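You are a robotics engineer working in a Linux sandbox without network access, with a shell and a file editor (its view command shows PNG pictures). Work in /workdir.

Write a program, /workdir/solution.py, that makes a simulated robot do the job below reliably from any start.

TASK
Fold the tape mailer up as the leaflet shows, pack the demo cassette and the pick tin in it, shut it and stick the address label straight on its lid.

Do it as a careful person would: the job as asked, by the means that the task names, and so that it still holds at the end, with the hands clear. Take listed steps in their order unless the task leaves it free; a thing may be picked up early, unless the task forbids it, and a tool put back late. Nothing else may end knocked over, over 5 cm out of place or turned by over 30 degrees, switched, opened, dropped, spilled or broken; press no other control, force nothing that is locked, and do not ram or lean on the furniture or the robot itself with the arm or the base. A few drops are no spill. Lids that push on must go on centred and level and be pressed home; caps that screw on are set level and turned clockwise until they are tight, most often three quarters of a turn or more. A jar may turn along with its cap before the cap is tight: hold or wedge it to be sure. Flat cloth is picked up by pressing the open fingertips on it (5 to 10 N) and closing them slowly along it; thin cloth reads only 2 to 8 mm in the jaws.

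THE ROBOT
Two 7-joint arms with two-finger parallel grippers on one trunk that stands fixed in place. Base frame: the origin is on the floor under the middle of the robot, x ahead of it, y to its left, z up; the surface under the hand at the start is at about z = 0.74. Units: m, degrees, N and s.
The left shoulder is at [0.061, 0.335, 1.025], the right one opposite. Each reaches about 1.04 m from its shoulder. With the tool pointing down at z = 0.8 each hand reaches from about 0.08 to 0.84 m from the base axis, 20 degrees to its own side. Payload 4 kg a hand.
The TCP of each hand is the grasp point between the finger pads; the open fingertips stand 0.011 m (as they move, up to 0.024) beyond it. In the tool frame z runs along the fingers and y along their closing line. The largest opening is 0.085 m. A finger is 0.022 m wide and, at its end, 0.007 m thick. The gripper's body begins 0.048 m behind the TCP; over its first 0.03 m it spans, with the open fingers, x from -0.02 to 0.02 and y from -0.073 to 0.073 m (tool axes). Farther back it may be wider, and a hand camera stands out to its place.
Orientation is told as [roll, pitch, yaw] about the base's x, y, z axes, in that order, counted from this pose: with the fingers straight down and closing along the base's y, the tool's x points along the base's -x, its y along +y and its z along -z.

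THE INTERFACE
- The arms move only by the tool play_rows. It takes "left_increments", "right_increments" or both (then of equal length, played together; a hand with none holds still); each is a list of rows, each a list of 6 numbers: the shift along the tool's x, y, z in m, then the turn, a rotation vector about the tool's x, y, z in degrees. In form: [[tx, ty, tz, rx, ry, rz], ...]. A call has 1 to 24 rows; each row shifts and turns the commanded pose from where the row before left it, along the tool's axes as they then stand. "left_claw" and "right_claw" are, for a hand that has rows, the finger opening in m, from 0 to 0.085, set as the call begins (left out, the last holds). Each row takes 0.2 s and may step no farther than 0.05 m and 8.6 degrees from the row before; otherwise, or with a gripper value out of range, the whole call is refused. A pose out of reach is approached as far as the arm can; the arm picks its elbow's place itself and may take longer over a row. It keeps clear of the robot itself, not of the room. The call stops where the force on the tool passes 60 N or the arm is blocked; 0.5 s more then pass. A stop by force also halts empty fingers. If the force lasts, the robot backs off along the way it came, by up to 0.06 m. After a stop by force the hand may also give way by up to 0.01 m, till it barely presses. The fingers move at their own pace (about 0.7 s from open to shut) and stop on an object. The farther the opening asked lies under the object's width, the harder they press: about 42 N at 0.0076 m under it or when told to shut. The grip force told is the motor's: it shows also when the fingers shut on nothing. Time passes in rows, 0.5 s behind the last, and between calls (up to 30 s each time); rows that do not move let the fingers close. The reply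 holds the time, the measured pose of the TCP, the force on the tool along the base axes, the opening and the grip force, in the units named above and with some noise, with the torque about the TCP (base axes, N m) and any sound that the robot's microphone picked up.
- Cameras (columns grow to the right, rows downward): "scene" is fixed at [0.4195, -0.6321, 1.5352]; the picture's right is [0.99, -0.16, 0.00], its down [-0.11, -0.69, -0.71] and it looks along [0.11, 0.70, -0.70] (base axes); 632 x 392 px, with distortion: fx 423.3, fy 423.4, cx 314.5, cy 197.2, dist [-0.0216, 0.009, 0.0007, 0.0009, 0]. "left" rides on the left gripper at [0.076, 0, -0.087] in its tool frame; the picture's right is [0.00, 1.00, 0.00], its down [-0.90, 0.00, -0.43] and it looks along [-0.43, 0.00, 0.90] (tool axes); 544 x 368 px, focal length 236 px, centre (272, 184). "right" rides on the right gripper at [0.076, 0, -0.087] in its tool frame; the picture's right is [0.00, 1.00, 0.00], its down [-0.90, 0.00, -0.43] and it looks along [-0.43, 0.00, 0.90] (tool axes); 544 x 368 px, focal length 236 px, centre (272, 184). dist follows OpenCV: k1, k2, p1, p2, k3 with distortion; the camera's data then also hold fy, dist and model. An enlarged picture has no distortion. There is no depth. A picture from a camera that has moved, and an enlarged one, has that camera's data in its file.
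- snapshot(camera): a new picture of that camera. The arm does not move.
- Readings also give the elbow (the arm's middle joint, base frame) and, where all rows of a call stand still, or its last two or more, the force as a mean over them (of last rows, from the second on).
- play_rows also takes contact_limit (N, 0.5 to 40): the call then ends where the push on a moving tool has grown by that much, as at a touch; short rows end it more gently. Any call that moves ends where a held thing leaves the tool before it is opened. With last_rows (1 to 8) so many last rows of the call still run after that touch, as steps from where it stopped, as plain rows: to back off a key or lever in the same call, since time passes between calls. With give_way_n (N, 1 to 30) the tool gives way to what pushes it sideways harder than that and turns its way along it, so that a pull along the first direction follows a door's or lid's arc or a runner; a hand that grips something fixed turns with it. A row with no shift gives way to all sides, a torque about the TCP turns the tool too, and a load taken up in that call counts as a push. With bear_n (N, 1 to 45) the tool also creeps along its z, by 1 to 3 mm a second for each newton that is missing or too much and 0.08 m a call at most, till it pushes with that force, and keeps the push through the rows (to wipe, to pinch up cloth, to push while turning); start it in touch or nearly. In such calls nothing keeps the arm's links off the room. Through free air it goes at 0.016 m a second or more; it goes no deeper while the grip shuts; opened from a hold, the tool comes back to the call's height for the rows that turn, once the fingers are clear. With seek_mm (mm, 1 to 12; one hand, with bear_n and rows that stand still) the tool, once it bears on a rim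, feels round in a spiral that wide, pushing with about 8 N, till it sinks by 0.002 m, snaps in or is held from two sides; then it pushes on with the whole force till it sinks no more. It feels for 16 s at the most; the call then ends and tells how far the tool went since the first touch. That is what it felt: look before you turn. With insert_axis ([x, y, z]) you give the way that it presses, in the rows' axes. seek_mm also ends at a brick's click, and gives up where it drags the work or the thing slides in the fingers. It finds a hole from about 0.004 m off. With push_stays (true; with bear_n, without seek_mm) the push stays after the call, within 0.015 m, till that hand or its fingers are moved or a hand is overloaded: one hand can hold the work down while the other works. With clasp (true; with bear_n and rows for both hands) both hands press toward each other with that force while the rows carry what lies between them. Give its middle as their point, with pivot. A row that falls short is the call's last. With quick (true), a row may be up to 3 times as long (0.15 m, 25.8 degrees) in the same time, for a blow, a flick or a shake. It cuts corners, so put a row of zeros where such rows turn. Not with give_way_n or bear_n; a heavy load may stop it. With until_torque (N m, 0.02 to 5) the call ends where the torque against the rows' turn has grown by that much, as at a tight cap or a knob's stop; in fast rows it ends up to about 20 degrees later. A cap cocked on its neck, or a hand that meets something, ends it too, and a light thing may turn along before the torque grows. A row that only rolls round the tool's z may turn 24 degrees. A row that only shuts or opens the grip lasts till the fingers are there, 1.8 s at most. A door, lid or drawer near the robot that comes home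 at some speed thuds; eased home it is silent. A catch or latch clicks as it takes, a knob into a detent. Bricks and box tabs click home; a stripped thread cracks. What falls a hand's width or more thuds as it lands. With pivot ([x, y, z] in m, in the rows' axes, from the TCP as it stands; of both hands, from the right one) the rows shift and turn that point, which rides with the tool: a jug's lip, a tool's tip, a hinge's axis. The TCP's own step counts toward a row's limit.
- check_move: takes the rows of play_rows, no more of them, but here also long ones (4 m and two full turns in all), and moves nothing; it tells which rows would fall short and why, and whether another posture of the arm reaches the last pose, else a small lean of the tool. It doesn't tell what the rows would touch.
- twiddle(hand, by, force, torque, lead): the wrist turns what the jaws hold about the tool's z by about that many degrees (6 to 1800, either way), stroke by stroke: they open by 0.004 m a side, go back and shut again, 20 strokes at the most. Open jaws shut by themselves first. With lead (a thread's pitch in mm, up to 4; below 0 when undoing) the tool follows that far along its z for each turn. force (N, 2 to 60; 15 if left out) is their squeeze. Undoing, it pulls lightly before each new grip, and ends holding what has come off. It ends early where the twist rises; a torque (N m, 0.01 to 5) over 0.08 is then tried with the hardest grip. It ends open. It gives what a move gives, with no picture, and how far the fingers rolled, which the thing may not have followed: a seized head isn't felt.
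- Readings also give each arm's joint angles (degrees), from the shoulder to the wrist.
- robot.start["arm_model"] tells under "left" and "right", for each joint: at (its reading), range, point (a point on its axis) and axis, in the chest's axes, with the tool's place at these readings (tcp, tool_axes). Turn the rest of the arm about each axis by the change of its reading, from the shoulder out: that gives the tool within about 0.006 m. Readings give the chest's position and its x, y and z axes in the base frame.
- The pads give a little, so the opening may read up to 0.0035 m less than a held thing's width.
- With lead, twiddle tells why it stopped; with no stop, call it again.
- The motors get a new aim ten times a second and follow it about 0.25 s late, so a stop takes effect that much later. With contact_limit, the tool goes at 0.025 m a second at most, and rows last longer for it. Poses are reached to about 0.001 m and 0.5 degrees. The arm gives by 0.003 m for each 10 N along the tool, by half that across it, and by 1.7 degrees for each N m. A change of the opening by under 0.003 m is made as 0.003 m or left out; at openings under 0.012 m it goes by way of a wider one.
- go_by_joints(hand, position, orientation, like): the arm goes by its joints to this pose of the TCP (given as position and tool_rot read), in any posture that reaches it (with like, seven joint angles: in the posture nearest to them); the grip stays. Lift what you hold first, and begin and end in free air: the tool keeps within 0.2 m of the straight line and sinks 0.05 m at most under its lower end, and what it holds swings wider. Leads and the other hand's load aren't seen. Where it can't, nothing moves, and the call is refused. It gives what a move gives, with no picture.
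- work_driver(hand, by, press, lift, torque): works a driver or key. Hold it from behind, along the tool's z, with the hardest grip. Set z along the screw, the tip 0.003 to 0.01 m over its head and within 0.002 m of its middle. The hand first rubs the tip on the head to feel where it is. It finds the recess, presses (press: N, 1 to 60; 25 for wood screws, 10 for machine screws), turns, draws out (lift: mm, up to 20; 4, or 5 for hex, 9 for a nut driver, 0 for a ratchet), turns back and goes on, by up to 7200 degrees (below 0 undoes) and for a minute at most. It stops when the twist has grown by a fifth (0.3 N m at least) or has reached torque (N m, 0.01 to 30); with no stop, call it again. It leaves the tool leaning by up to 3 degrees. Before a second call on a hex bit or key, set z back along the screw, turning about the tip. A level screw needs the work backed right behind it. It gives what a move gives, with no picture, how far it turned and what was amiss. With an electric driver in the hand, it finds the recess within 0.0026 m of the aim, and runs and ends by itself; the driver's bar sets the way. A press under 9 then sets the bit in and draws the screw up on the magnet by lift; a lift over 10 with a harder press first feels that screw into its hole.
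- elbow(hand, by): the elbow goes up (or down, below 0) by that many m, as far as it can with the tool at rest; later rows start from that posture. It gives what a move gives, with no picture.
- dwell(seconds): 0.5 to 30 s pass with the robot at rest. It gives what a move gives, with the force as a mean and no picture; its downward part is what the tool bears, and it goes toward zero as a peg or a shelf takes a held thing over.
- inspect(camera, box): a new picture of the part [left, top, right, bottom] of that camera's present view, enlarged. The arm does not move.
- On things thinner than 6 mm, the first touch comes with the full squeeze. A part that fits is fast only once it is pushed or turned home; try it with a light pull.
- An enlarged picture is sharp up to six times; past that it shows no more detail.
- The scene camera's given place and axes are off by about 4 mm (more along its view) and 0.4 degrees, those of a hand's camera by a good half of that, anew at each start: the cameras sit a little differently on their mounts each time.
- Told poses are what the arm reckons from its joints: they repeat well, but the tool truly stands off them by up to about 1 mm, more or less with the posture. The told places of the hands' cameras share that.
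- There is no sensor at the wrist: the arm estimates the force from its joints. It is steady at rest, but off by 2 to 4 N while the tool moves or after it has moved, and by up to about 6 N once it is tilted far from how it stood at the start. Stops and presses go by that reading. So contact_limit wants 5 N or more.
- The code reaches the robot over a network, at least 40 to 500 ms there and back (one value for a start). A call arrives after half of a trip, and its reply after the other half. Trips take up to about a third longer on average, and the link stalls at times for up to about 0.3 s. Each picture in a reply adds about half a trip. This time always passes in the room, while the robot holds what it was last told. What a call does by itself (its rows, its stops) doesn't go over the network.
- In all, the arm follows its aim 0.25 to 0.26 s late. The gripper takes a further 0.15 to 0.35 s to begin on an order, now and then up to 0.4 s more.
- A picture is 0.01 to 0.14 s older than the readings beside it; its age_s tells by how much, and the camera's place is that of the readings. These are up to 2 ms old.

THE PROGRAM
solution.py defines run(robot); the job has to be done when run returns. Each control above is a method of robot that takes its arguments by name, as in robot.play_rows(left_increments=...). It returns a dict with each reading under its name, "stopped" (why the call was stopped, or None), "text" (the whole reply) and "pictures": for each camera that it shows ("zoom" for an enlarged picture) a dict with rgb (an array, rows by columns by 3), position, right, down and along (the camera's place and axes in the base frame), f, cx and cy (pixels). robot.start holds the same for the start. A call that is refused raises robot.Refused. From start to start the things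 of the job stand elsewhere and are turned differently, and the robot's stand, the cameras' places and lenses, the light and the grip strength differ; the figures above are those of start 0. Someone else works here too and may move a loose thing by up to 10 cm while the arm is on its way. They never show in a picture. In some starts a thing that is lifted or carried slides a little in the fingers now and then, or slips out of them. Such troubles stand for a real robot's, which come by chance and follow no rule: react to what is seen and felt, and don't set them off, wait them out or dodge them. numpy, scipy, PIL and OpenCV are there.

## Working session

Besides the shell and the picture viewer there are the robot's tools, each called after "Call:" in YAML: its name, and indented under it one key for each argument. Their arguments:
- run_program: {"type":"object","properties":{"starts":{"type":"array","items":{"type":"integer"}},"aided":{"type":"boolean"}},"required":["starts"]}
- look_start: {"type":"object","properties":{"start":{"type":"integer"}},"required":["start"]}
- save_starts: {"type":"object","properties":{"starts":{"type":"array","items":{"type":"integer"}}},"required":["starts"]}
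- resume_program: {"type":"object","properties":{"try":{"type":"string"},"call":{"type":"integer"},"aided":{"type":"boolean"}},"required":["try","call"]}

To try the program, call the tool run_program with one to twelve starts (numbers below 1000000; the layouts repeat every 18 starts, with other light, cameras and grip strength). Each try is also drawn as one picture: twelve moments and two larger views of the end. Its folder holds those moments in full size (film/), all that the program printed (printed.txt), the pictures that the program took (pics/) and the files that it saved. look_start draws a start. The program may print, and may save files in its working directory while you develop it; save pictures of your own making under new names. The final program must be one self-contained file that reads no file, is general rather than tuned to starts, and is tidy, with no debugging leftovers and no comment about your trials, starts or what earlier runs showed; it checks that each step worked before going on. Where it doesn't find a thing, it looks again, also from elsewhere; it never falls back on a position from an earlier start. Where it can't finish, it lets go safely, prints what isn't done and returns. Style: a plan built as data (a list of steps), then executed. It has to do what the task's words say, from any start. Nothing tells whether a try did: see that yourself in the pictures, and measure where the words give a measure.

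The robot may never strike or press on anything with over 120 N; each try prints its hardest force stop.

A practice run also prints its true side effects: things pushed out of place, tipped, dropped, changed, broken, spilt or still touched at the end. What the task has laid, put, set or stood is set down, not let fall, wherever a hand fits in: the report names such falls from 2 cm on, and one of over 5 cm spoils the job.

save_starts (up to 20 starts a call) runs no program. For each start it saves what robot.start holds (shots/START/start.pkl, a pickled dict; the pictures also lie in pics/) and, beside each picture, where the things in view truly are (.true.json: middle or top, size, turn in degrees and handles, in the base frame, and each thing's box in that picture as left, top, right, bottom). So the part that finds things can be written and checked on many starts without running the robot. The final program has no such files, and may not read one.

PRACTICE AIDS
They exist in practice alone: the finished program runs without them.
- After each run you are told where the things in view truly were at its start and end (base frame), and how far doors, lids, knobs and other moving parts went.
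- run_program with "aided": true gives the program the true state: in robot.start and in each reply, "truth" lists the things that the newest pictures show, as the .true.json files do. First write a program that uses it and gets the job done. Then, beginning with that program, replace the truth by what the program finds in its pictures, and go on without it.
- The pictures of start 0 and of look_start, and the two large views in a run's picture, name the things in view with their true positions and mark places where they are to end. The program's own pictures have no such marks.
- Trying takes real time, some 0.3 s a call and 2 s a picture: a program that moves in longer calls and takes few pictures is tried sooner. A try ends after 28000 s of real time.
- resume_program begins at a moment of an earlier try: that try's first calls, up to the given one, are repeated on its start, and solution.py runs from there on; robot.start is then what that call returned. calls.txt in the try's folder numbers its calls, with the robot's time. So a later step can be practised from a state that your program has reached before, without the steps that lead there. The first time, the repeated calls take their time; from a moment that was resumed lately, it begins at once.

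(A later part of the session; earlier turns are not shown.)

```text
truly, parts that move: tape mailer left lid wing turns from 90 (shut) to 0 (open) degrees: 0 at the start, 0 to 151.8 on the way, 88.9 at the end; tape mailer left back ear turns from 90 (shut) to 0 (open) degrees: 0 at the start, -23.4 to 167.6 on the way, 89.5 at the end; tape mailer lid turns from 90 (shut) to 0 (open) degrees: -0 at the start, -4.4 to 91.5 on the way, 91.5 at the end; tape mailer back wall turns from 90 (shut) to 0 (open) degrees: -0 at the start, -0 to 146.6 on the way, 91.3 at the end; tape mailer tuck flap turns from 90 (shut) to 0 (open) degrees: -0 at the start, -0 to 116 on the way, 88 at the end; tape mailer left outer wall turns from 90 (shut) to 0 (open) degrees: -0 at the start, -1.1 to 90.5 on the way, 89.5 at the end; tape mailer left wall top turns from 90 (shut) to 0 (open) degrees: -0 at the start, -0 to 94.8 on the way, 90.8 at the end; tape mailer right lid wing turns from 90 (shut) to 0 (open) degrees: 0 at the start, 0 to 149.6 on the way, 88.9 at the end
The mailer is folded, packed, shut and labelled.

start 236: the program ran to its end; ended at 698 s after 447 calls; force stops 0; side effects: none; picture: runs/114_start236/film.png
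truly, at the start (base frame, m): tape mailer middle [0.472, 0.202, 0.742], turned -119.0 degrees; demo cassette middle [0.554, 0.484, 0.786], turned -57.0 degrees; tape mailer inside top [0.475, 0.2, 0.743], turned -119.0 degrees; pick tin middle [0.496, 0.445, 0.76], turned -57.0 degrees; address label middle [0.497, -0.214, 0.816], turned -98.0 degrees; order board middle [0.529, 0.467, 0.752], turned -57.0 degrees; tape mailer left inner wall middle [0.555, 0.352, 0.741], turned to -0.0 degrees (shut 90.0, open 0.0); red synthesizer lead middle [0.696, 0.615, 0.75]; tape mailer right inner wall middle [0.388, 0.052, 0.742], turned to -0.0 degrees (shut 90.0, open 0.0); tape mailer right wall top middle [0.403, 0.078, 0.742], turned to -0.0 degrees (shut 90.0, open 0.0); tape mailer right outer wall middle [0.418, 0.105, 0.742], turned to -0.0 degrees (shut 90.0, open 0.0); tape mailer left wall top middle [0.54, 0.326, 0.742], turned to -0.0 degrees (shut 90.0, open 0.0); tape mailer right back ear middle [0.488, 0.077, 0.742], turned to -0.0 degrees (shut 90.0, open 0.0); tape mailer right front ear middle [0.357, 0.15, 0.742], turned to 0.0 degrees (shut 90.0, open 0.0); yellow synthesizer lead middle [0.697, 0.673, 0.75]; tape mailer left front ear middle [0.455, 0.327, 0.742], turned to -0.0 degrees (shut 90.0, open 0.0)
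truly, at the end (base frame, m): address label middle [0.451, 0.126, 0.796], turned -74.0 degrees; tape mailer right wall top middle [0.434, 0.185, 0.796], turned to 92.5 degrees (shut 90.0, open 0.0); tape mailer left wall top middle [0.48, 0.031, 0.796], turned to 90.8 degrees (shut 90.0, open 0.0); tape mailer right lid wing middle [0.435, 0.177, 0.774], turned to 88.8 degrees (shut 90.0, open 0.0); tape mailer right outer wall middle [0.433, 0.188, 0.769], turned to 89.5 degrees (shut 90.0, open 0.0); tape mailer left lid wing middle [0.476, 0.038, 0.774], turned to 88.9 degrees (shut 90.0, open 0.0); tape mailer left outer wall middle [0.481, 0.028, 0.769], turned to 89.5 degrees (shut 90.0, open 0.0); tape mailer right inner wall middle [0.435, 0.181, 0.77], turned to 86.7 degrees (shut 90.0, open 0.0); tape mailer left inner wall middle [0.479, 0.035, 0.77], turned to 88.5 degrees (shut 90.0, open 0.0); tape mailer lid middle [0.457, 0.108, 0.794], turned to 91.5 degrees (shut 90.0, open 0.0); tape mailer back wall middle [0.411, 0.094, 0.769], turned to 91.3 degrees (shut 90.0, open 0.0); tape mailer tuck flap middle [0.501, 0.121, 0.768], turned to 88.1 degrees (shut 90.0, open 0.0); tape mailer front wall middle [0.504, 0.122, 0.769], turned to 89.1 degrees (shut 90.0, open 0.0); label feeder middle [0.552, -0.222, 0.777], turned -98.0 degrees; order board middle [0.53, 0.467, 0.751], turned -56.0 degrees
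truly, parts that move: tape mailer left inner wall turns from 90 (shut) to 0 (open) degrees: -0 at the start, -0 to 138.7 on the way, 88.5 at the end; tape mailer right inner wall turns from 90 (shut) to 0 (open) degrees: -0 at the start, -0 to 136.2 on the way, 86.7 at the end; tape mailer right wall top turns from 90 (shut) to 0 (open) degrees: -0 at the start, -0 to 94.4 on the way, 92.5 at the end; tape mailer right outer wall turns from 90 (shut) to 0 (open) degrees: -0 at the start, -0.2 to 90.5 on the way, 89.5 at the end; tape mailer left wall top turns from 90 (shut) to 0 (open) degrees: -0 at the start, -0.1 to 94.9 on the way, 90.8 at the end; tape mailer right back ear turns from 90 (shut) to 0 (open) degrees: -0 at the start, -25.5 to 149.4 on the way, 89.4 at the end; tape mailer right front ear turns from 90 (shut) to 0 (open) degrees: 0 at the start, -29.8 to 151.6 on the way, 89.4 at the end; tape mailer left front ear turns from 90 (shut) to 0 (open) degrees: -0 at the start, -29.8 to 162.1 on the way, 89.5 at the end
The mailer is folded, packed, shut and labelled.

start 237: the program ran to its end; ended at 735 s after 439 calls; force stops 0; side effects: none; picture: runs/114_start237/film.png
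truly, at the start (base frame, m): tape mailer middle [0.459, -0.061, 0.741], turned -2.0 degrees; demo cassette middle [0.539, 0.252, 0.786], turned 178.0 degrees; tape mailer inside top [0.459, -0.057, 0.743], turned -2.0 degrees; pick tin middle [0.541, 0.322, 0.76], turned 178.0 degrees; address label middle [0.496, -0.426, 0.816], turned -84.0 degrees; tape mailer tuck flap middle [0.466, 0.161, 0.741], turned to -0.0 degrees (shut 90.0, open 0.0); tape mailer right lid wing middle [0.555, 0.088, 0.741], turned to 0.0 degrees (shut 90.0, open 0.0); tape mailer lid middle [0.464, 0.09, 0.741], turned to -0.0 degrees (shut 90.0, open 0.0); order board middle [0.54, 0.282, 0.751], turned 178.0 degrees; tape mailer back wall middle [0.461, 0.015, 0.741], turned to -0.0 degrees (shut 90.0, open 0.0); tape mailer left lid wing middle [0.372, 0.093, 0.741], turned to 0.0 degrees (shut 90.0, open 0.0); tape mailer right back ear middle [0.562, 0.011, 0.741], turned to 0.0 degrees (shut 90.0, open 0.0); tape mailer front wall middle [0.456, -0.137, 0.741], turned to 0.0 degrees (shut 90.0, open 0.0); tape mailer left front ear middle [0.355, -0.133, 0.741], turned to -0.0 degrees (shut 90.0, open 0.0); tape mailer left back ear middle [0.36, 0.017, 0.741], turned to 0.0 degrees (shut 90.0, open 0.0); tape mailer right outer wall middle [0.57, -0.065, 0.741], turned to -0.0 degrees (shut 90.0, open 0.0)
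truly, at the end (base frame, m): address label middle [0.492, -0.069, 0.796], turned -84.0 degrees; tape mailer right wall top middle [0.483, -0.006, 0.796], turned to 92.4 degrees (shut 90.0, open 0.0); tape mailer left wall top middle [0.507, -0.165, 0.796], turned to 92.1 degrees (shut 90.0, open 0.0); tape mailer right lid wing middle [0.483, -0.014, 0.774], turned to 88.9 degrees (shut 90.0, open 0.0); tape mailer right outer wall middle [0.482, -0.003, 0.769], turned to 89.5 degrees (shut 90.0, open 0.0); tape mailer left lid wing middle [0.504, -0.157, 0.774], turned to 88.9 degrees (shut 90.0, open 0.0); tape mailer left outer wall middle [0.507, -0.168, 0.769], turned to 89.5 degrees (shut 90.0, open 0.0); tape mailer right inner wall middle [0.483, -0.01, 0.77], turned to 86.8 degrees (shut 90.0, open 0.0); tape mailer left inner wall middle [0.506, -0.161, 0.77], turned to 87.1 degrees (shut 90.0, open 0.0); tape mailer lid middle [0.494, -0.086, 0.794], turned to 91.5 degrees (shut 90.0, open 0.0); tape mailer back wall middle [0.447, -0.093, 0.769], turned to 91.3 degrees (shut 90.0, open 0.0); label feeder middle [0.551, -0.42, 0.777], turned -84.0 degrees; tape mailer tuck flap middle [0.54, -0.079, 0.768], turned to 88.0 degrees (shut 90.0, open 0.0); tape mailer front wall middle [0.543, -0.078, 0.769], turned to 89.2 degrees (shut 90.0, open 0.0); order board middle [0.54, 0.282, 0.751], turned 178.0 degrees; mailer leaflet middle [0.869, 0.003, 0.873], turned -101.0 degrees
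truly, parts that move: tape mailer tuck flap turns from 90 (shut) to 0 (open) degrees: -0 at the start, -0 to 116.8 on the way, 88 at the end; tape mailer right lid wing turns from 90 (shut) to 0 (open) degrees: 0 at the start, 0 to 149.8 on the way, 88.9 at the end; tape mailer lid turns from 90 (shut) to 0 (open) degrees: -0 at the start, -4.1 to 91.5 on the way, 91.5 at the end; tape mailer back wall turns from 90 (shut) to 0 (open) degrees: -0 at the start, -0.1 to 147.6 on the way, 91.3 at the end; tape mailer left lid wing turns from 90 (shut) to 0 (open) degrees: 0 at the start, 0 to 151.7 on the way, 88.9 at the end; tape mailer right back ear turns from 90 (shut) to 0 (open) degrees: 0 at the start, -26.2 to 154.6 on the way, 89.4 at the end; tape mailer front wall turns from 90 (shut) to 0 (open) degrees: 0 at the start, 0 to 145 on the way, 89.2 at the end; tape mailer left front ear turns from 90 (shut) to 0 (open) degrees: -0 at the start, -24.2 to 156.9 on the way, 89.4 at the end
The mailer is folded, packed, shut and labelled.

start 238: the program ran to its end; ended at 824 s after 452 calls; force stops 0; side effects: none; picture: runs/114_start238/film.png
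truly, at the start (base frame, m): tape mailer middle [0.48, -0.055, 0.741], turned -170.0 degrees; demo cassette middle [0.425, 0.204, 0.786], turned 134.0 degrees; tape mailer inside top [0.481, -0.059, 0.743], turned -170.0 degrees; pick tin middle [0.476, 0.252, 0.76], turned 134.0 degrees; address label middle [0.495, -0.438, 0.816], turned -86.0 degrees; tape mailer lid middle [0.506, -0.204, 0.741], turned to -0.0 degrees (shut 90.0, open 0.0); order board middle [0.447, 0.224, 0.751], turned 134.0 degrees; tape mailer tuck flap middle [0.518, -0.274, 0.741], turned to -0.0 degrees (shut 90.0, open 0.0); tape mailer right lid wing middle [0.415, -0.22, 0.741], turned to 0.0 degrees (shut 90.0, open 0.0); tape mailer back wall middle [0.493, -0.131, 0.741], turned to -0.0 degrees (shut 90.0, open 0.0); tape mailer left lid wing middle [0.596, -0.189, 0.741], turned to 0.0 degrees (shut 90.0, open 0.0); tape mailer right back ear middle [0.393, -0.146, 0.741], turned to 0.0 degrees (shut 90.0, open 0.0); tape mailer left back ear middle [0.592, -0.112, 0.741], turned to 0.0 degrees (shut 90.0, open 0.0); label feeder middle [0.549, -0.434, 0.777], turned -86.0 degrees; tape mailer right outer wall middle [0.371, -0.074, 0.741], turned to -0.0 degrees (shut 90.0, open 0.0); tape mailer left outer wall middle [0.589, -0.036, 0.741], turned to -0.0 degrees (shut 90.0, open 0.0)
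truly, at the end (base frame, m): address label middle [0.481, -0.115, 0.796], turned -82.0 degrees; tape mailer right wall top middle [0.473, -0.054, 0.796], turned to 92.6 degrees (shut 90.0, open 0.0); tape mailer left wall top middle [0.495, -0.213, 0.796], turned to 92.5 degrees (shut 90.0, open 0.0); tape mailer right lid wing middle [0.473, -0.062, 0.774], turned to 88.9 degrees (shut 90.0, open 0.0); tape mailer right outer wall middle [0.472, -0.051, 0.769], turned to 89.5 degrees (shut 90.0, open 0.0); tape mailer left lid wing middle [0.493, -0.205, 0.774], turned to 88.9 degrees (shut 90.0, open 0.0); tape mailer left outer wall middle [0.496, -0.216, 0.769], turned to 89.5 degrees (shut 90.0, open 0.0); tape mailer right inner wall middle [0.473, -0.058, 0.77], turned to 86.7 degrees (shut 90.0, open 0.0); tape mailer left inner wall middle [0.495, -0.209, 0.77], turned to 86.8 degrees (shut 90.0, open 0.0); tape mailer lid middle [0.484, -0.134, 0.794], turned to 91.5 degrees (shut 90.0, open 0.0); label feeder middle [0.549, -0.434, 0.777], turned -86.0 degrees; tape mailer back wall middle [0.436, -0.14, 0.769], turned to 91.3 degrees (shut 90.0, open 0.0); tape mailer tuck flap middle [0.53, -0.127, 0.768], turned to 88.0 degrees (shut 90.0, open 0.0); tape mailer front wall middle [0.533, -0.127, 0.769], turned to 89.2 degrees (shut 90.0, open 0.0); order board middle [0.447, 0.224, 0.751], turned 134.0 degrees; mailer leaflet middle [0.817, 0.035, 0.873], turned -76.0 degrees
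truly, parts that move: tape mailer lid turns from 90 (shut) to 0 (open) degrees: -0 at the start, -4.1 to 91.5 on the way, 91.5 at the end; tape mailer tuck flap turns from 90 (shut) to 0 (open) degrees: -0 at the start, -0 to 117.5 on the way, 88 at the end; tape mailer right lid wing turns from 90 (shut) to 0 (open) degrees: 0 at the start, 0 to 148.2 on the way, 88.9 at the end; tape mailer back wall turns from 90 (shut) to 0 (open) degrees: -0 at the start, -0.1 to 148.4 on the way, 91.3 at the end; tape mailer left lid wing turns from 90 (shut) to 0 (open) degrees: 0 at the start, 0 to 150.6 on the way, 88.9 at the end; tape mailer right back ear turns from 90 (shut) to 0 (open) degrees: 0 at the start, -27.8 to 154.3 on the way, 89.4 at the end; tape mailer left back ear turns from 90 (shut) to 0 (open) degrees: 0 at the start, -27.8 to 164.1 on the way, 89.4 at the end; tape mailer right outer wall turns from 90 (shut) to 0 (open) degrees: -0 at the start, -0.2 to 90.6 on the way, 89.5 at the end
The mailer is folded, packed, shut and labelled.

start 239: the program ran to its end; ended at 754 s after 456 calls; force stops 0; side effects: none; picture: runs/114_start239/film.png
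truly, at the start (base frame, m): tape mailer middle [0.489, 0.198, 0.741], turned -128.0 degrees; demo cassette middle [0.524, 0.427, 0.786], turned -116.0 degrees; tape mailer inside top [0.492, 0.196, 0.743], turned -128.0 degrees; pick tin middle [0.461, 0.457, 0.76], turned -116.0 degrees; address label middle [0.522, -0.27, 0.816], turned -59.0 degrees; tape mailer right inner wall middle [0.383, 0.063, 0.741], turned to -0.0 degrees (shut 90.0, open 0.0); tape mailer right wall top middle [0.401, 0.087, 0.741], turned to -0.0 degrees (shut 90.0, open 0.0); order board middle [0.497, 0.44, 0.751], turned -116.0 degrees; tape mailer right outer wall middle [0.42, 0.111, 0.741], turned to -0.0 degrees (shut 90.0, open 0.0); tape mailer right back ear middle [0.485, 0.073, 0.741], turned to 0.0 degrees (shut 90.0, open 0.0); tape mailer right lid wing middle [0.551, 0.032, 0.741], turned to 0.0 degrees (shut 90.0, open 0.0); tape mailer left front ear middle [0.493, 0.324, 0.741], turned to -0.0 degrees (shut 90.0, open 0.0); tape mailer left inner wall middle [0.595, 0.333, 0.741], turned to -0.0 degrees (shut 90.0, open 0.0); tape mailer right front ear middle [0.367, 0.165, 0.741], turned to -0.0 degrees (shut 90.0, open 0.0); tape mailer left wall top middle [0.577, 0.31, 0.741], turned to -0.0 degrees (shut 90.0, open 0.0); tape mailer left outer wall middle [0.558, 0.286, 0.741], turned to -0.0 degrees (shut 90.0, open 0.0)
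truly, at the end (base frame, m): address label middle [0.505, 0.064, 0.796], turned -83.0 degrees; tape mailer right wall top middle [0.497, 0.125, 0.796], turned to 93.5 degrees (shut 90.0, open 0.0); tape mailer left wall top middle [0.517, -0.034, 0.796], turned to 91.0 degrees (shut 90.0, open 0.0); tape mailer right lid wing middle [0.497, 0.118, 0.774], turned to 88.9 degrees (shut 90.0, open 0.0); tape mailer right outer wall middle [0.496, 0.129, 0.769], turned to 89.5 degrees (shut 90.0, open 0.0); tape mailer left lid wing middle [0.515, -0.026, 0.774], turned to 88.9 degrees (shut 90.0, open 0.0); tape mailer left outer wall middle [0.518, -0.037, 0.769], turned to 89.5 degrees (shut 90.0, open 0.0); tape mailer right inner wall middle [0.497, 0.122, 0.769], turned to 85.8 degrees (shut 90.0, open 0.0); tape mailer left inner wall middle [0.517, -0.03, 0.77], turned to 88.2 degrees (shut 90.0, open 0.0); label feeder middle [0.569, -0.241, 0.777], turned -59.0 degrees; tape mailer lid middle [0.507, 0.046, 0.794], turned to 91.5 degrees (shut 90.0, open 0.0); tape mailer back wall middle [0.459, 0.04, 0.769], turned to 91.3 degrees (shut 90.0, open 0.0); tape mailer tuck flap middle [0.553, 0.052, 0.768], turned to 88.0 degrees (shut 90.0, open 0.0); tape mailer front wall middle [0.556, 0.052, 0.769], turned to 89.2 degrees (shut 90.0, open 0.0); order board middle [0.497, 0.44, 0.751], turned -116.0 degrees; mailer leaflet middle [0.882, 0.111, 0.873], turned -84.0 degrees
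truly, parts that move: tape mailer right inner wall turns from 90 (shut) to 0 (open) degrees: -0 at the start, -0 to 128.6 on the way, 85.8 at the end; tape mailer right wall top turns from 90 (shut) to 0 (open) degrees: -0 at the start, -0 to 95.2 on the way, 93.5 at the end; tape mailer right outer wall turns from 90 (shut) to 0 (open) degrees: -0 at the start, -0.2 to 90.5 on the way, 89.5 at the end; tape mailer right back ear turns from 90 (shut) to 0 (open) degrees: 0 at the start, -23.1 to 153 on the way, 89.4 at the end; tape mailer right lid wing turns from 90 (shut) to 0 (open) degrees: 0 at the start, 0 to 152.3 on the way, 88.9 at the end; tape mailer left front ear turns from 90 (shut) to 0 (open) degrees: -0 at the start, -27.9 to 156.8 on the way, 89.4 at the end; tape mailer left inner wall turns from 90 (shut) to 0 (open) degrees: -0 at the start, -0 to 127.9 on the way, 88.2 at the end; tape mailer right front ear turns from 90 (shut) to 0 (open) degrees: -0 at the start, -11.5 to 151.4 on the way, 89.4 at the end
The mailer is folded, packed, shut and labelled.

start 240: the program ran to its end; ended at 764 s after 460 calls; force stops 0; side effects: none; picture: runs/114_start240/film.png
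truly, at the start (base frame, m): tape mailer middle [0.624, 0.094, 0.742], turned -90.0 degrees; demo cassette middle [0.581, 0.36, 0.786], turned -95.0 degrees; tape mailer inside top [0.628, 0.094, 0.743], turned -90.0 degrees; pick tin middle [0.512, 0.366, 0.76], turned -95.0 degrees; address label middle [0.582, -0.218, 0.816], turned -81.0 degrees; order board middle [0.552, 0.363, 0.752], turned -95.0 degrees; tape mailer left inner wall middle [0.625, 0.266, 0.742], turned to 0.0 degrees (shut 90.0, open 0.0); tape mailer left front ear middle [0.549, 0.196, 0.742], turned to -0.0 degrees (shut 90.0, open 0.0); tape mailer left wall top middle [0.625, 0.236, 0.742], turned to -0.0 degrees (shut 90.0, open 0.0); tape mailer right front ear middle [0.548, -0.006, 0.742], turned to 0.0 degrees (shut 90.0, open 0.0); tape mailer left outer wall middle [0.625, 0.205, 0.742], turned to -0.0 degrees (shut 90.0, open 0.0); tape mailer right wall top middle [0.622, -0.048, 0.742], turned to -0.0 degrees (shut 90.0, open 0.0); tape mailer right inner wall middle [0.622, -0.078, 0.742], turned to 0.0 degrees (shut 90.0, open 0.0); tape mailer right outer wall middle [0.623, -0.017, 0.742], turned to -0.0 degrees (shut 90.0, open 0.0); tape mailer front wall middle [0.547, 0.095, 0.742], turned to -0.0 degrees (shut 90.0, open 0.0); tape mailer left back ear middle [0.7, 0.195, 0.742], turned to -0.0 degrees (shut 90.0, open 0.0)
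truly, at the end (base frame, m): tape mailer middle [0.496, 0.049, 0.741], turned 98.0 degrees; demo cassette middle [0.485, 0.05, 0.751], turned -82.0 degrees; tape mailer inside top [0.492, 0.048, 0.743], turned 98.0 degrees; pick tin middle [0.434, 0.359, 0.749], turned -72.0 degrees; address label middle [0.582, -0.218, 0.816], turned -81.0 degrees; tape mailer right lid wing middle [0.433, 0.133, 0.844], turned to 1.2 degrees (shut 90.0, open 0.0); tape mailer left lid wing middle [0.458, -0.049, 0.844], turned to 0.5 degrees (shut 90.0, open 0.0); tape mailer tuck flap middle [0.451, 0.042, 0.914], turned to 20.3 degrees (shut 90.0, open 0.0); tape mailer right wall top middle [0.485, 0.128, 0.796], turned to 91.2 degrees (shut 90.0, open 0.0); tape mailer left wall top middle [0.507, -0.031, 0.796], turned to 93.1 degrees (shut 90.0, open 0.0); tape mailer lid middle [0.445, 0.042, 0.844], turned to -1.3 degrees (shut 90.0, open 0.0); tape mailer right outer wall middle [0.484, 0.131, 0.769], turned to 89.5 degrees (shut 90.0, open 0.0); tape mailer left outer wall middle [0.507, -0.034, 0.769], turned to 89.5 degrees (shut 90.0, open 0.0); tape mailer right inner wall middle [0.485, 0.124, 0.77], turned to 88.0 degrees (shut 90.0, open 0.0); tape mailer left inner wall middle [0.506, -0.027, 0.769], turned to 86.1 degrees (shut 90.0, open 0.0); tape mailer right front ear middle [0.512, 0.132, 0.768], turned to 89.4 degrees (shut 90.0, open 0.0)
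truly, parts that move: tape mailer left inner wall turns from 90 (shut) to 0 (open) degrees: 0 at the start, 0 to 138.3 on the way, 86.1 at the end; tape mailer left front ear turns from 90 (shut) to 0 (open) degrees: -0 at the start, -27.9 to 157.8 on the way, 89.4 at the end; tape mailer left wall top turns from 90 (shut) to 0 (open) degrees: -0 at the start, -0 to 94.7 on the way, 93.1 at the end; tape mailer right front ear turns from 90 (shut) to 0 (open) degrees: 0 at the start, -27.9 to 154.6 on the way, 89.4 at the end; tape mailer left outer wall turns from 90 (shut) to 0 (open) degrees: -0 at the start, -0.8 to 90.5 on the way, 89.5 at the end; tape mailer right wall top turns from 90 (shut) to 0 (open) degrees: -0 at the start, -0 to 94.9 on the way, 91.2 at the end; tape mailer right inner wall turns from 90 (shut) to 0 (open) degrees: 0 at the start, 0 to 137.6 on the way, 88 at the end; tape mailer right outer wall turns from 90 (shut) to 0 (open) degrees: -0 at the start, -0.2 to 90.4 on the way, 89.5 at the end
pack the pick tin: the left jaws read 0.0 mm
pack the pick tin: the pick tin could not be gripped
pack the pick tin: the pick tin could not be gripped
Gave up (it did not work in 3 attempts). Not done: pack the pick tin; turn the left wing in; turn the right wing in; bend the tuck flap; shut the lid; stick the label on

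start 248: the program ran to its end; ended at 698 s after 456 calls; force stops 0; side effects: none; picture: runs/114_start248/film.png
truly, at the start (base frame, m): tape mailer middle [0.546, -0.026, 0.741], turned -103.0 degrees; demo cassette middle [0.598, 0.282, 0.786], turned -115.0 degrees; tape mailer inside top [0.549, -0.027, 0.743], turned -103.0 degrees; pick tin middle [0.535, 0.311, 0.76], turned -115.0 degrees; address label middle [0.517, -0.324, 0.816], turned -104.0 degrees; tape mailer left inner wall middle [0.584, 0.141, 0.741], turned to -0.0 degrees (shut 90.0, open 0.0); tape mailer left front ear middle [0.495, 0.089, 0.741], turned to -0.0 degrees (shut 90.0, open 0.0); tape mailer left wall top middle [0.578, 0.112, 0.741], turned to -0.0 degrees (shut 90.0, open 0.0); order board middle [0.571, 0.294, 0.751], turned -115.0 degrees; tape mailer right outer wall middle [0.521, -0.134, 0.741], turned to -0.0 degrees (shut 90.0, open 0.0); tape mailer right wall top middle [0.514, -0.164, 0.741], turned to -0.0 degrees (shut 90.0, open 0.0); tape mailer left outer wall middle [0.571, 0.082, 0.741], turned to -0.0 degrees (shut 90.0, open 0.0); tape mailer right inner wall middle [0.507, -0.193, 0.741], turned to -0.0 degrees (shut 90.0, open 0.0); tape mailer right back ear middle [0.596, -0.141, 0.741], turned to 0.0 degrees (shut 90.0, open 0.0); tape mailer right front ear middle [0.45, -0.108, 0.741], turned to -0.0 degrees (shut 90.0, open 0.0); tape mailer back wall middle [0.62, -0.043, 0.741], turned to -0.0 degrees (shut 90.0, open 0.0)
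truly, at the end (base frame, m): address label middle [0.468, -0.017, 0.796], turned -82.0 degrees; tape mailer left wall top middle [0.483, -0.116, 0.796], turned to 92.1 degrees (shut 90.0, open 0.0); tape mailer right wall top middle [0.461, 0.043, 0.796], turned to 92.3 degrees (shut 90.0, open 0.0); tape mailer left lid wing middle [0.481, -0.109, 0.774], turned to 88.9 degrees (shut 90.0, open 0.0); tape mailer left outer wall middle [0.483, -0.12, 0.769], turned to 89.5 degrees (shut 90.0, open 0.0); tape mailer right lid wing middle [0.461, 0.035, 0.774], turned to 88.9 degrees (shut 90.0, open 0.0); tape mailer right outer wall middle [0.461, 0.046, 0.769], turned to 89.5 degrees (shut 90.0, open 0.0); tape mailer left inner wall middle [0.482, -0.113, 0.77], turned to 87.1 degrees (shut 90.0, open 0.0); tape mailer right inner wall middle [0.462, 0.039, 0.77], turned to 86.9 degrees (shut 90.0, open 0.0); tape mailer lid middle [0.472, -0.037, 0.794], turned to 91.5 degrees (shut 90.0, open 0.0); label feeder middle [0.571, -0.337, 0.777], turned -104.0 degrees; tape mailer back wall middle [0.424, -0.043, 0.769], turned to 91.3 degrees (shut 90.0, open 0.0); tape mailer tuck flap middle [0.518, -0.031, 0.768], turned to 88.0 degrees (shut 90.0, open 0.0); tape mailer front wall middle [0.521, -0.03, 0.769], turned to 89.2 degrees (shut 90.0, open 0.0); order board middle [0.571, 0.294, 0.751], turned -115.0 degrees
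truly, parts that move: tape mailer left inner wall turns from 90 (shut) to 0 (open) degrees: -0 at the start, -0 to 139.1 on the way, 87.1 at the end; tape mailer left front ear turns from 90 (shut) to 0 (open) degrees: -0 at the start, -26.4 to 161.5 on the way, 89.5 at the end; tape mailer left wall top turns from 90 (shut) to 0 (open) degrees: -0 at the start, -0 to 94.5 on the way, 92.1 at the end; tape mailer right outer wall turns from 90 (shut) to 0 (open) degrees: -0 at the start, -0.2 to 90.5 on the way, 89.5 at the end; tape mailer right wall top turns from 90 (shut) to 0 (open) degrees: -0 at the start, -0 to 94.6 on the way, 92.3 at the end; tape mailer left outer wall turns from 90 (shut) to 0 (open) degrees: -0 at the start, -0.9 to 90.5 on the way, 89.5 at the end; tape mailer right inner wall turns from 90 (shut) to 0 (open) degrees: -0 at the start, -0 to 129.8 on the way, 86.9 at the end; tape mailer right back ear turns from 90 (shut) to 0 (open) degrees: 0 at the start, -23.2 to 150.6 on the way, 89.4 at the end
The mailer is folded, packed, shut and labelled.

start 249: the program ran to its end; ended at 668 s after 457 calls; force stops 0; side effects: none; picture: runs/114_start249/film.png
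truly, at the start (base frame, m): tape mailer middle [0.524, 0.007, 0.741], turned -16.0 degrees; demo cassette middle [0.5, 0.369, 0.786], turned 5.0 degrees; tape mailer inside top [0.525, 0.011, 0.743], turned -16.0 degrees; pick tin middle [0.505, 0.299, 0.76], turned 5.0 degrees; address label middle [0.479, -0.347, 0.816], turned -90.0 degrees; tape mailer left lid wing middle [0.478, 0.179, 0.741], turned to 0.0 degrees (shut 90.0, open 0.0); tape mailer front wall middle [0.503, -0.066, 0.741], turned to 0.0 degrees (shut 90.0, open 0.0); tape mailer right front ear middle [0.6, -0.093, 0.741], turned to -0.0 degrees (shut 90.0, open 0.0); tape mailer tuck flap middle [0.586, 0.221, 0.741], turned to -0.0 degrees (shut 90.0, open 0.0); tape mailer lid middle [0.566, 0.153, 0.741], turned to -0.0 degrees (shut 90.0, open 0.0); order board middle [0.502, 0.339, 0.751], turned 5.0 degrees; tape mailer left back ear middle [0.448, 0.108, 0.741], turned to 0.0 degrees (shut 90.0, open 0.0); tape mailer right outer wall middle [0.631, -0.024, 0.741], turned to -0.0 degrees (shut 90.0, open 0.0); tape mailer back wall middle [0.545, 0.081, 0.741], turned to -0.0 degrees (shut 90.0, open 0.0); tape mailer left front ear middle [0.406, -0.037, 0.741], turned to -0.0 degrees (shut 90.0, open 0.0); tape mailer right wall top middle [0.66, -0.032, 0.741], turned to -0.0 degrees (shut 90.0, open 0.0)
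truly, at the end (base frame, m): address label middle [0.514, 0.007, 0.796], turned -82.0 degrees; tape mailer right wall top middle [0.507, 0.067, 0.796], turned to 92.4 degrees (shut 90.0, open 0.0); tape mailer left wall top middle [0.53, -0.092, 0.796], turned to 90.8 degrees (shut 90.0, open 0.0); tape mailer right lid wing middle [0.507, 0.059, 0.774], turned to 88.9 degrees (shut 90.0, open 0.0); tape mailer right outer wall middle [0.506, 0.07, 0.769], turned to 89.5 degrees (shut 90.0, open 0.0); tape mailer left lid wing middle [0.528, -0.084, 0.774], turned to 88.9 degrees (shut 90.0, open 0.0); tape mailer left outer wall middle [0.53, -0.095, 0.769], turned to 89.5 degrees (shut 90.0, open 0.0); tape mailer right inner wall middle [0.507, 0.063, 0.77], turned to 86.9 degrees (shut 90.0, open 0.0); tape mailer left inner wall middle [0.529, -0.088, 0.77], turned to 88.4 degrees (shut 90.0, open 0.0); tape mailer lid middle [0.518, -0.013, 0.794], turned to 91.5 degrees (shut 90.0, open 0.0); tape mailer back wall middle [0.47, -0.019, 0.769], turned to 91.3 degrees (shut 90.0, open 0.0); label feeder middle [0.534, -0.347, 0.777], turned -90.0 degrees; tape mailer tuck flap middle [0.564, -0.006, 0.768], turned to 88.0 degrees (shut 90.0, open 0.0); tape mailer front wall middle [0.567, -0.005, 0.769], turned to 89.2 degrees (shut 90.0, open 0.0); order board middle [0.502, 0.339, 0.751], turned 5.0 degrees; mailer leaflet middle [0.942, -0.03, 0.873], turned -93.0 degrees
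truly, parts that move: tape mailer left lid wing turns from 90 (shut) to 0 (open) degrees: 0 at the start, 0 to 149.5 on the way, 88.9 at the end; tape mailer front wall turns from 90 (shut) to 0 (open) degrees: 0 at the start, 0 to 145.5 on the way, 89.2 at the end; tape mailer right front ear turns from 90 (shut) to 0 (open) degrees: -0 at the start, -25.4 to 152.4 on the way, 89.4 at the end; tape mailer tuck flap turns from 90 (shut) to 0 (open) degrees: -0 at the start, -0 to 116.9 on the way, 88 at the end; tape mailer lid turns from 90 (shut) to 0 (open) degrees: -0 at the start, -4.1 to 91.5 on the way, 91.5 at the end; tape mailer left back ear turns from 90 (shut) to 0 (open) degrees: 0 at the start, -25.8 to 164.8 on the way, 89.4 at the end; tape mailer right outer wall turns from 90 (shut) to 0 (open) degrees: -0 at the start, -0.1 to 90.5 on the way, 89.5 at the end; tape mailer back wall turns from 90 (shut) to 0 (open) degrees: -0 at the start, -0.1 to 147.5 on the way, 91.3 at the end
The mailer is folded, packed, shut and labelled.

start 246: the program ran to its end; ended at 698 s after 473 calls; force stops 0; side effects: none; picture: runs/114_start246/film.png
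truly, at the start (base frame, m): tape mailer middle [0.462, 0.031, 0.741], turned -149.0 degrees; demo cassette middle [0.48, 0.243, 0.786], turned 166.0 degrees; tape mailer inside top [0.464, 0.027, 0.743], turned -149.0 degrees; pick tin middle [0.496, 0.311, 0.76], turned 166.0 degrees; address label middle [0.378, -0.294, 0.816], turned -87.0 degrees; label feeder middle [0.433, -0.291, 0.777], turned -87.0 degrees; tape mailer right lid wing middle [0.462, -0.147, 0.741], turned to 0.0 degrees (shut 90.0, open 0.0); tape mailer tuck flap middle [0.577, -0.16, 0.741], turned to -0.0 degrees (shut 90.0, open 0.0); tape mailer lid middle [0.54, -0.099, 0.741], turned to -0.0 degrees (shut 90.0, open 0.0); order board middle [0.487, 0.273, 0.751], turned 166.0 degrees; tape mailer right back ear middle [0.414, -0.086, 0.741], turned to 0.0 degrees (shut 90.0, open 0.0); tape mailer back wall middle [0.502, -0.035, 0.741], turned to -0.0 degrees (shut 90.0, open 0.0); tape mailer left lid wing middle [0.619, -0.052, 0.741], turned to 0.0 degrees (shut 90.0, open 0.0); tape mailer left front ear middle [0.51, 0.147, 0.741], turned to -0.0 degrees (shut 90.0, open 0.0); tape mailer right outer wall middle [0.367, -0.027, 0.741], turned to -0.0 degrees (shut 90.0, open 0.0); tape mailer front wall middle [0.422, 0.096, 0.741], turned to 0.0 degrees (shut 90.0, open 0.0)
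truly, at the end (base frame, m): address label middle [0.555, -0.04, 0.796], turned -81.0 degrees; tape mailer right wall top middle [0.546, 0.021, 0.796], turned to 92.6 degrees (shut 90.0, open 0.0); tape mailer left wall top middle [0.571, -0.138, 0.797], turned to 88.8 degrees (shut 90.0, open 0.0); tape mailer right lid wing middle [0.546, 0.013, 0.774], turned to 88.9 degrees (shut 90.0, open 0.0); tape mailer right outer wall middle [0.545, 0.024, 0.769], turned to 89.5 degrees (shut 90.0, open 0.0); tape mailer left lid wing middle [0.569, -0.13, 0.774], turned to 88.9 degrees (shut 90.0, open 0.0); tape mailer left outer wall middle [0.572, -0.141, 0.769], turned to 89.5 degrees (shut 90.0, open 0.0); tape mailer right inner wall middle [0.546, 0.017, 0.77], turned to 86.6 degrees (shut 90.0, open 0.0); tape mailer left inner wall middle [0.571, -0.134, 0.77], turned to 90.4 degrees (shut 90.0, open 0.0); tape mailer lid middle [0.558, -0.059, 0.794], turned to 91.5 degrees (shut 90.0, open 0.0); label feeder middle [0.433, -0.291, 0.777], turned -87.0 degrees; tape mailer back wall middle [0.511, -0.066, 0.769], turned to 91.3 degrees (shut 90.0, open 0.0); tape mailer tuck flap middle [0.604, -0.051, 0.768], turned to 88.0 degrees (shut 90.0, open 0.0); tape mailer front wall middle [0.607, -0.051, 0.769], turned to 89.2 degrees (shut 90.0, open 0.0); order board middle [0.487, 0.273, 0.751], turned 166.0 degrees; mailer leaflet middle [0.841, -0.063, 0.873], turned -99.0 degrees
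truly, parts that move: tape mailer right lid wing turns from 90 (shut) to 0 (open) degrees: 0 at the start, 0 to 150.1 on the way, 88.9 at the end; tape mailer tuck flap turns from 90 (shut) to 0 (open) degrees: -0 at the start, -0 to 118.1 on the way, 88 at the end; tape mailer lid turns from 90 (shut) to 0 (open) degrees: -0 at the start, -4.1 to 91.5 on the way, 91.5 at the end; tape mailer right back ear turns from 90 (shut) to 0 (open) degrees: 0 at the start, -24.2 to 155 on the way, 89.4 at the end; tape mailer back wall turns from 90 (shut) to 0 (open) degrees: -0 at the start, -0.1 to 146.9 on the way, 91.3 at the end; tape mailer left lid wing turns from 90 (shut) to 0 (open) degrees: 0 at the start, 0 to 151.5 on the way, 88.9 at the end; tape mailer left front ear turns from 90 (shut) to 0 (open) degrees: -0 at the start, -27.9 to 154.3 on the way, 89.4 at the end; tape mailer right outer wall turns from 90 (shut) to 0 (open) degrees: -0 at the start, -0.1 to 90.5 on the way, 89.5 at the end
The mailer is folded, packed, shut and labelled.

start 252: the program ran to its end; ended at 769 s after 442 calls; force stops 0; side effects: none; picture: runs/114_start252/film.png
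truly, at the start (base frame, m): tape mailer middle [0.487, 0.148, 0.741], turned -158.0 degrees; demo cassette middle [0.633, 0.389, 0.786], turned -42.0 degrees; tape mailer inside top [0.488, 0.145, 0.743], turned -158.0 degrees; pick tin middle [0.587, 0.337, 0.76], turned -42.0 degrees; address label middle [0.499, -0.251, 0.816], turned -122.0 degrees; tape mailer right back ear middle [0.421, 0.041, 0.741], turned to 0.0 degrees (shut 90.0, open 0.0); tape mailer right lid wing middle [0.458, -0.027, 0.741], turned to 0.0 degrees (shut 90.0, open 0.0); tape mailer right inner wall middle [0.327, 0.084, 0.741], turned to -0.0 degrees (shut 90.0, open 0.0); tape mailer right wall top middle [0.355, 0.095, 0.741], turned to -0.0 degrees (shut 90.0, open 0.0); tape mailer right outer wall middle [0.384, 0.107, 0.741], turned to -0.0 degrees (shut 90.0, open 0.0); tape mailer back wall middle [0.515, 0.077, 0.741], turned to -0.0 degrees (shut 90.0, open 0.0); tape mailer lid middle [0.543, 0.008, 0.741], turned to -0.0 degrees (shut 90.0, open 0.0); order board middle [0.613, 0.367, 0.751], turned -42.0 degrees; tape mailer right front ear middle [0.365, 0.18, 0.741], turned to -0.0 degrees (shut 90.0, open 0.0); tape mailer tuck flap middle [0.57, -0.058, 0.741], turned to -0.0 degrees (shut 90.0, open 0.0); tape mailer left front ear middle [0.552, 0.256, 0.741], turned to -0.0 degrees (shut 90.0, open 0.0)
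truly, at the end (base frame, m): address label middle [0.505, 0.056, 0.796], turned -82.0 degrees; tape mailer right wall top middle [0.495, 0.118, 0.796], turned to 92.3 degrees (shut 90.0, open 0.0); tape mailer left wall top middle [0.52, -0.041, 0.796], turned to 90.9 degrees (shut 90.0, open 0.0); tape mailer right lid wing middle [0.496, 0.11, 0.774], turned to 88.9 degrees (shut 90.0, open 0.0); tape mailer right outer wall middle [0.495, 0.121, 0.769], turned to 89.5 degrees (shut 90.0, open 0.0); tape mailer left lid wing middle [0.518, -0.033, 0.774], turned to 88.9 degrees (shut 90.0, open 0.0); tape mailer left outer wall middle [0.52, -0.044, 0.769], turned to 89.5 degrees (shut 90.0, open 0.0); tape mailer right inner wall middle [0.496, 0.114, 0.77], turned to 86.9 degrees (shut 90.0, open 0.0); tape mailer left inner wall middle [0.519, -0.037, 0.77], turned to 88.4 degrees (shut 90.0, open 0.0); tape mailer lid middle [0.507, 0.039, 0.794], turned to 91.5 degrees (shut 90.0, open 0.0); label feeder middle [0.545, -0.28, 0.777], turned -122.0 degrees; tape mailer back wall middle [0.46, 0.031, 0.769], turned to 91.3 degrees (shut 90.0, open 0.0); tape mailer tuck flap middle [0.553, 0.046, 0.768], turned to 88.0 degrees (shut 90.0, open 0.0); tape mailer front wall middle [0.556, 0.046, 0.769], turned to 89.2 degrees (shut 90.0, open 0.0); order board middle [0.613, 0.367, 0.751], turned -42.0 degrees
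truly, parts that move: tape mailer right back ear turns from 90 (shut) to 0 (open) degrees: 0 at the start, -25.3 to 150.8 on the way, 89.4 at the end; tape mailer right lid wing turns from 90 (shut) to 0 (open) degrees: 0 at the start, 0 to 151 on the way, 88.9 at the end; tape mailer right inner wall turns from 90 (shut) to 0 (open) degrees: -0 at the start, -0 to 137.2 on the way, 86.9 at the end; tape mailer right wall top turns from 90 (shut) to 0 (open) degrees: -0 at the start, -0.3 to 94.4 on the way, 92.3 at the end; tape mailer right outer wall turns from 90 (shut) to 0 (open) degrees: -0 at the start, -0.1 to 90.5 on the way, 89.5 at the end; tape mailer back wall turns from 90 (shut) to 0 (open) degrees: -0 at the start, -0 to 147.3 on the way, 91.3 at the end; tape mailer lid turns from 90 (shut) to 0 (open) degrees: -0 at the start, -4.3 to 91.5 on the way, 91.5 at the end; tape mailer right front ear turns from 90 (shut) to 0 (open) degrees: -0 at the start, -25.7 to 149.6 on the way, 89.4 at the end
The mailer is folded, packed, shut and labelled.
```

```bash
cd /workdir; dev/S 114 240 | head -150; ls runs/114_start240 | head -50
```

```text
== 114_start240
0@0 find-tin 0.45 [513.5 364.5 769.5] 85 find-cassette 0.60 [581.7 355.1 821.6] 85 find-label 0.71 [582.7 -218.1 816.4] 99
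1@15 COST3.8 <front=40>
2@37 COST3.8
3@55 >[712, 132, 90] <back=34 lid=-1 tuck=22>
4@94 <lid=2 tuck=26>
5@109 >[472, 12, 90] <q0.68 > <LfrontE=85 LbackE=87>
6@138 left-tool click <Louter=90>
7@186 >[484, 132, 90] | ELBOW {'hand': 'left', 'by': 0.15} [377. 174.1 1253.1] [386.1 224.1 1269.] [0.8 0. 0.1] None !207 left hand out of reach, approached as far as the arm can: row 1 <RfrontE=82 RbackE=83>
8@227 >[508, 108, 66] left-tool click <Router=90>
9@293 >[496, 48, 98] find-cassette 0.83 [578.5 351.4 821.6] 82
10@324 find-tin 0.77 [510. 365.5 769.6] 83 left-tool | PRINT pack the pick tin: the left jaws read 0.0 mm find-tin 0.13 [527.2 395. 769.6] 81 find-tin 0.42 [722.1 555.9 769.6] 2 | top#32 0.17 [8.6 -6.8 -0.1] -0.4 find-tin 0.25 [731.1 564.4 769.5] 3 find-tin 0.37 [731. 565. 769.5] 0 | top#35 0.04 [-0.8 -1.1 -0.] 4.2 find-tin 0.27 [731.8 565.5 769.5] 1 find-tin 0.36 [731.7 564.6 769.6] 0 | top#38 0.01 [-0.3 0.1 0.] 0.1 find-tin 0.25 [731.9 565.6 769.5] 1 find-tin 0.39 [731.9 565. 769.6] -0 | top#41 0.03 [-0.9 -0.9 -0.] 2.1 find-tin 0.26 [731.8 565.4 769.5] 1 find-tin 0.38 [732. 564.9 769.6] 1 | top#44 0.03 [1.3 -0.5 -0.] 0.5 | PRINT pack the pick tin: the pick tin could not be gripped find-tin 0.24 [732.1 564.8 769.5] 0 find-tin 0.39 [731.9 565.2 769.6] 0 | top#48 0.04 [-1.2 -1.5 -0.] 5.2 find-tin 0.27 [732. 564.8 769.5] 2 find-tin 0.37 [732.2 565. 769.6] 0 | top#51 0.04 [-1.2 -1.1 -0.] 2.4 find-tin 0.26 [732.2 565.5 769.6] -3 find-tin 0.36 [731.6 565.4 769.6] -0 | top#54 0.04 [-1. -1.8 0.] 5.1 find-tin 0.26 [732.3 565.2 769.5] 1 find-tin 0.39 [731.7 565. 769.6] 0 | top#57 0.04 [-1. -1.2 -0.] 2.6 find-tin 0.25 [731.8 565.1 769.5] 3 find-tin 0.38 [731.6 564.9 769.6] 1 | top#60 0.03 [-0.5 -1.4 0.] 4.0 | PRINT pack the pick tin: the pick tin could not be gripped | PRINT Gave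 up (it did not work in 3 attempts). Not done: pack the pick tin; turn the left wing in; turn the ri | END call 460 real 1804
calls.txt
film
film.png
find025.pkl
find027.pkl
find030.pkl
find031.pkl
find033.pkl
find034.pkl
find036.pkl
find037.pkl
find039.pkl
find040.pkl
find042.pkl
find043.pkl
find046.pkl
find047.pkl
find049.pkl
find050.pkl
find052.pkl
find053.pkl
find055.pkl
find056.pkl
find058.pkl
find059.pkl
joints.txt
log.txt
look004.pkl
look005.pkl
look006.pkl
look007.pkl
look008.pkl
look009.pkl
look010.pkl
look011.pkl
look012.pkl
look013.pkl
look014.pkl
look015.pkl
look016.pkl
look017.pkl
look018.pkl
look019.pkl
look020.pkl
look021.pkl
look022.pkl
look023.pkl
look024.pkl
look026.pkl
look029.pkl
```

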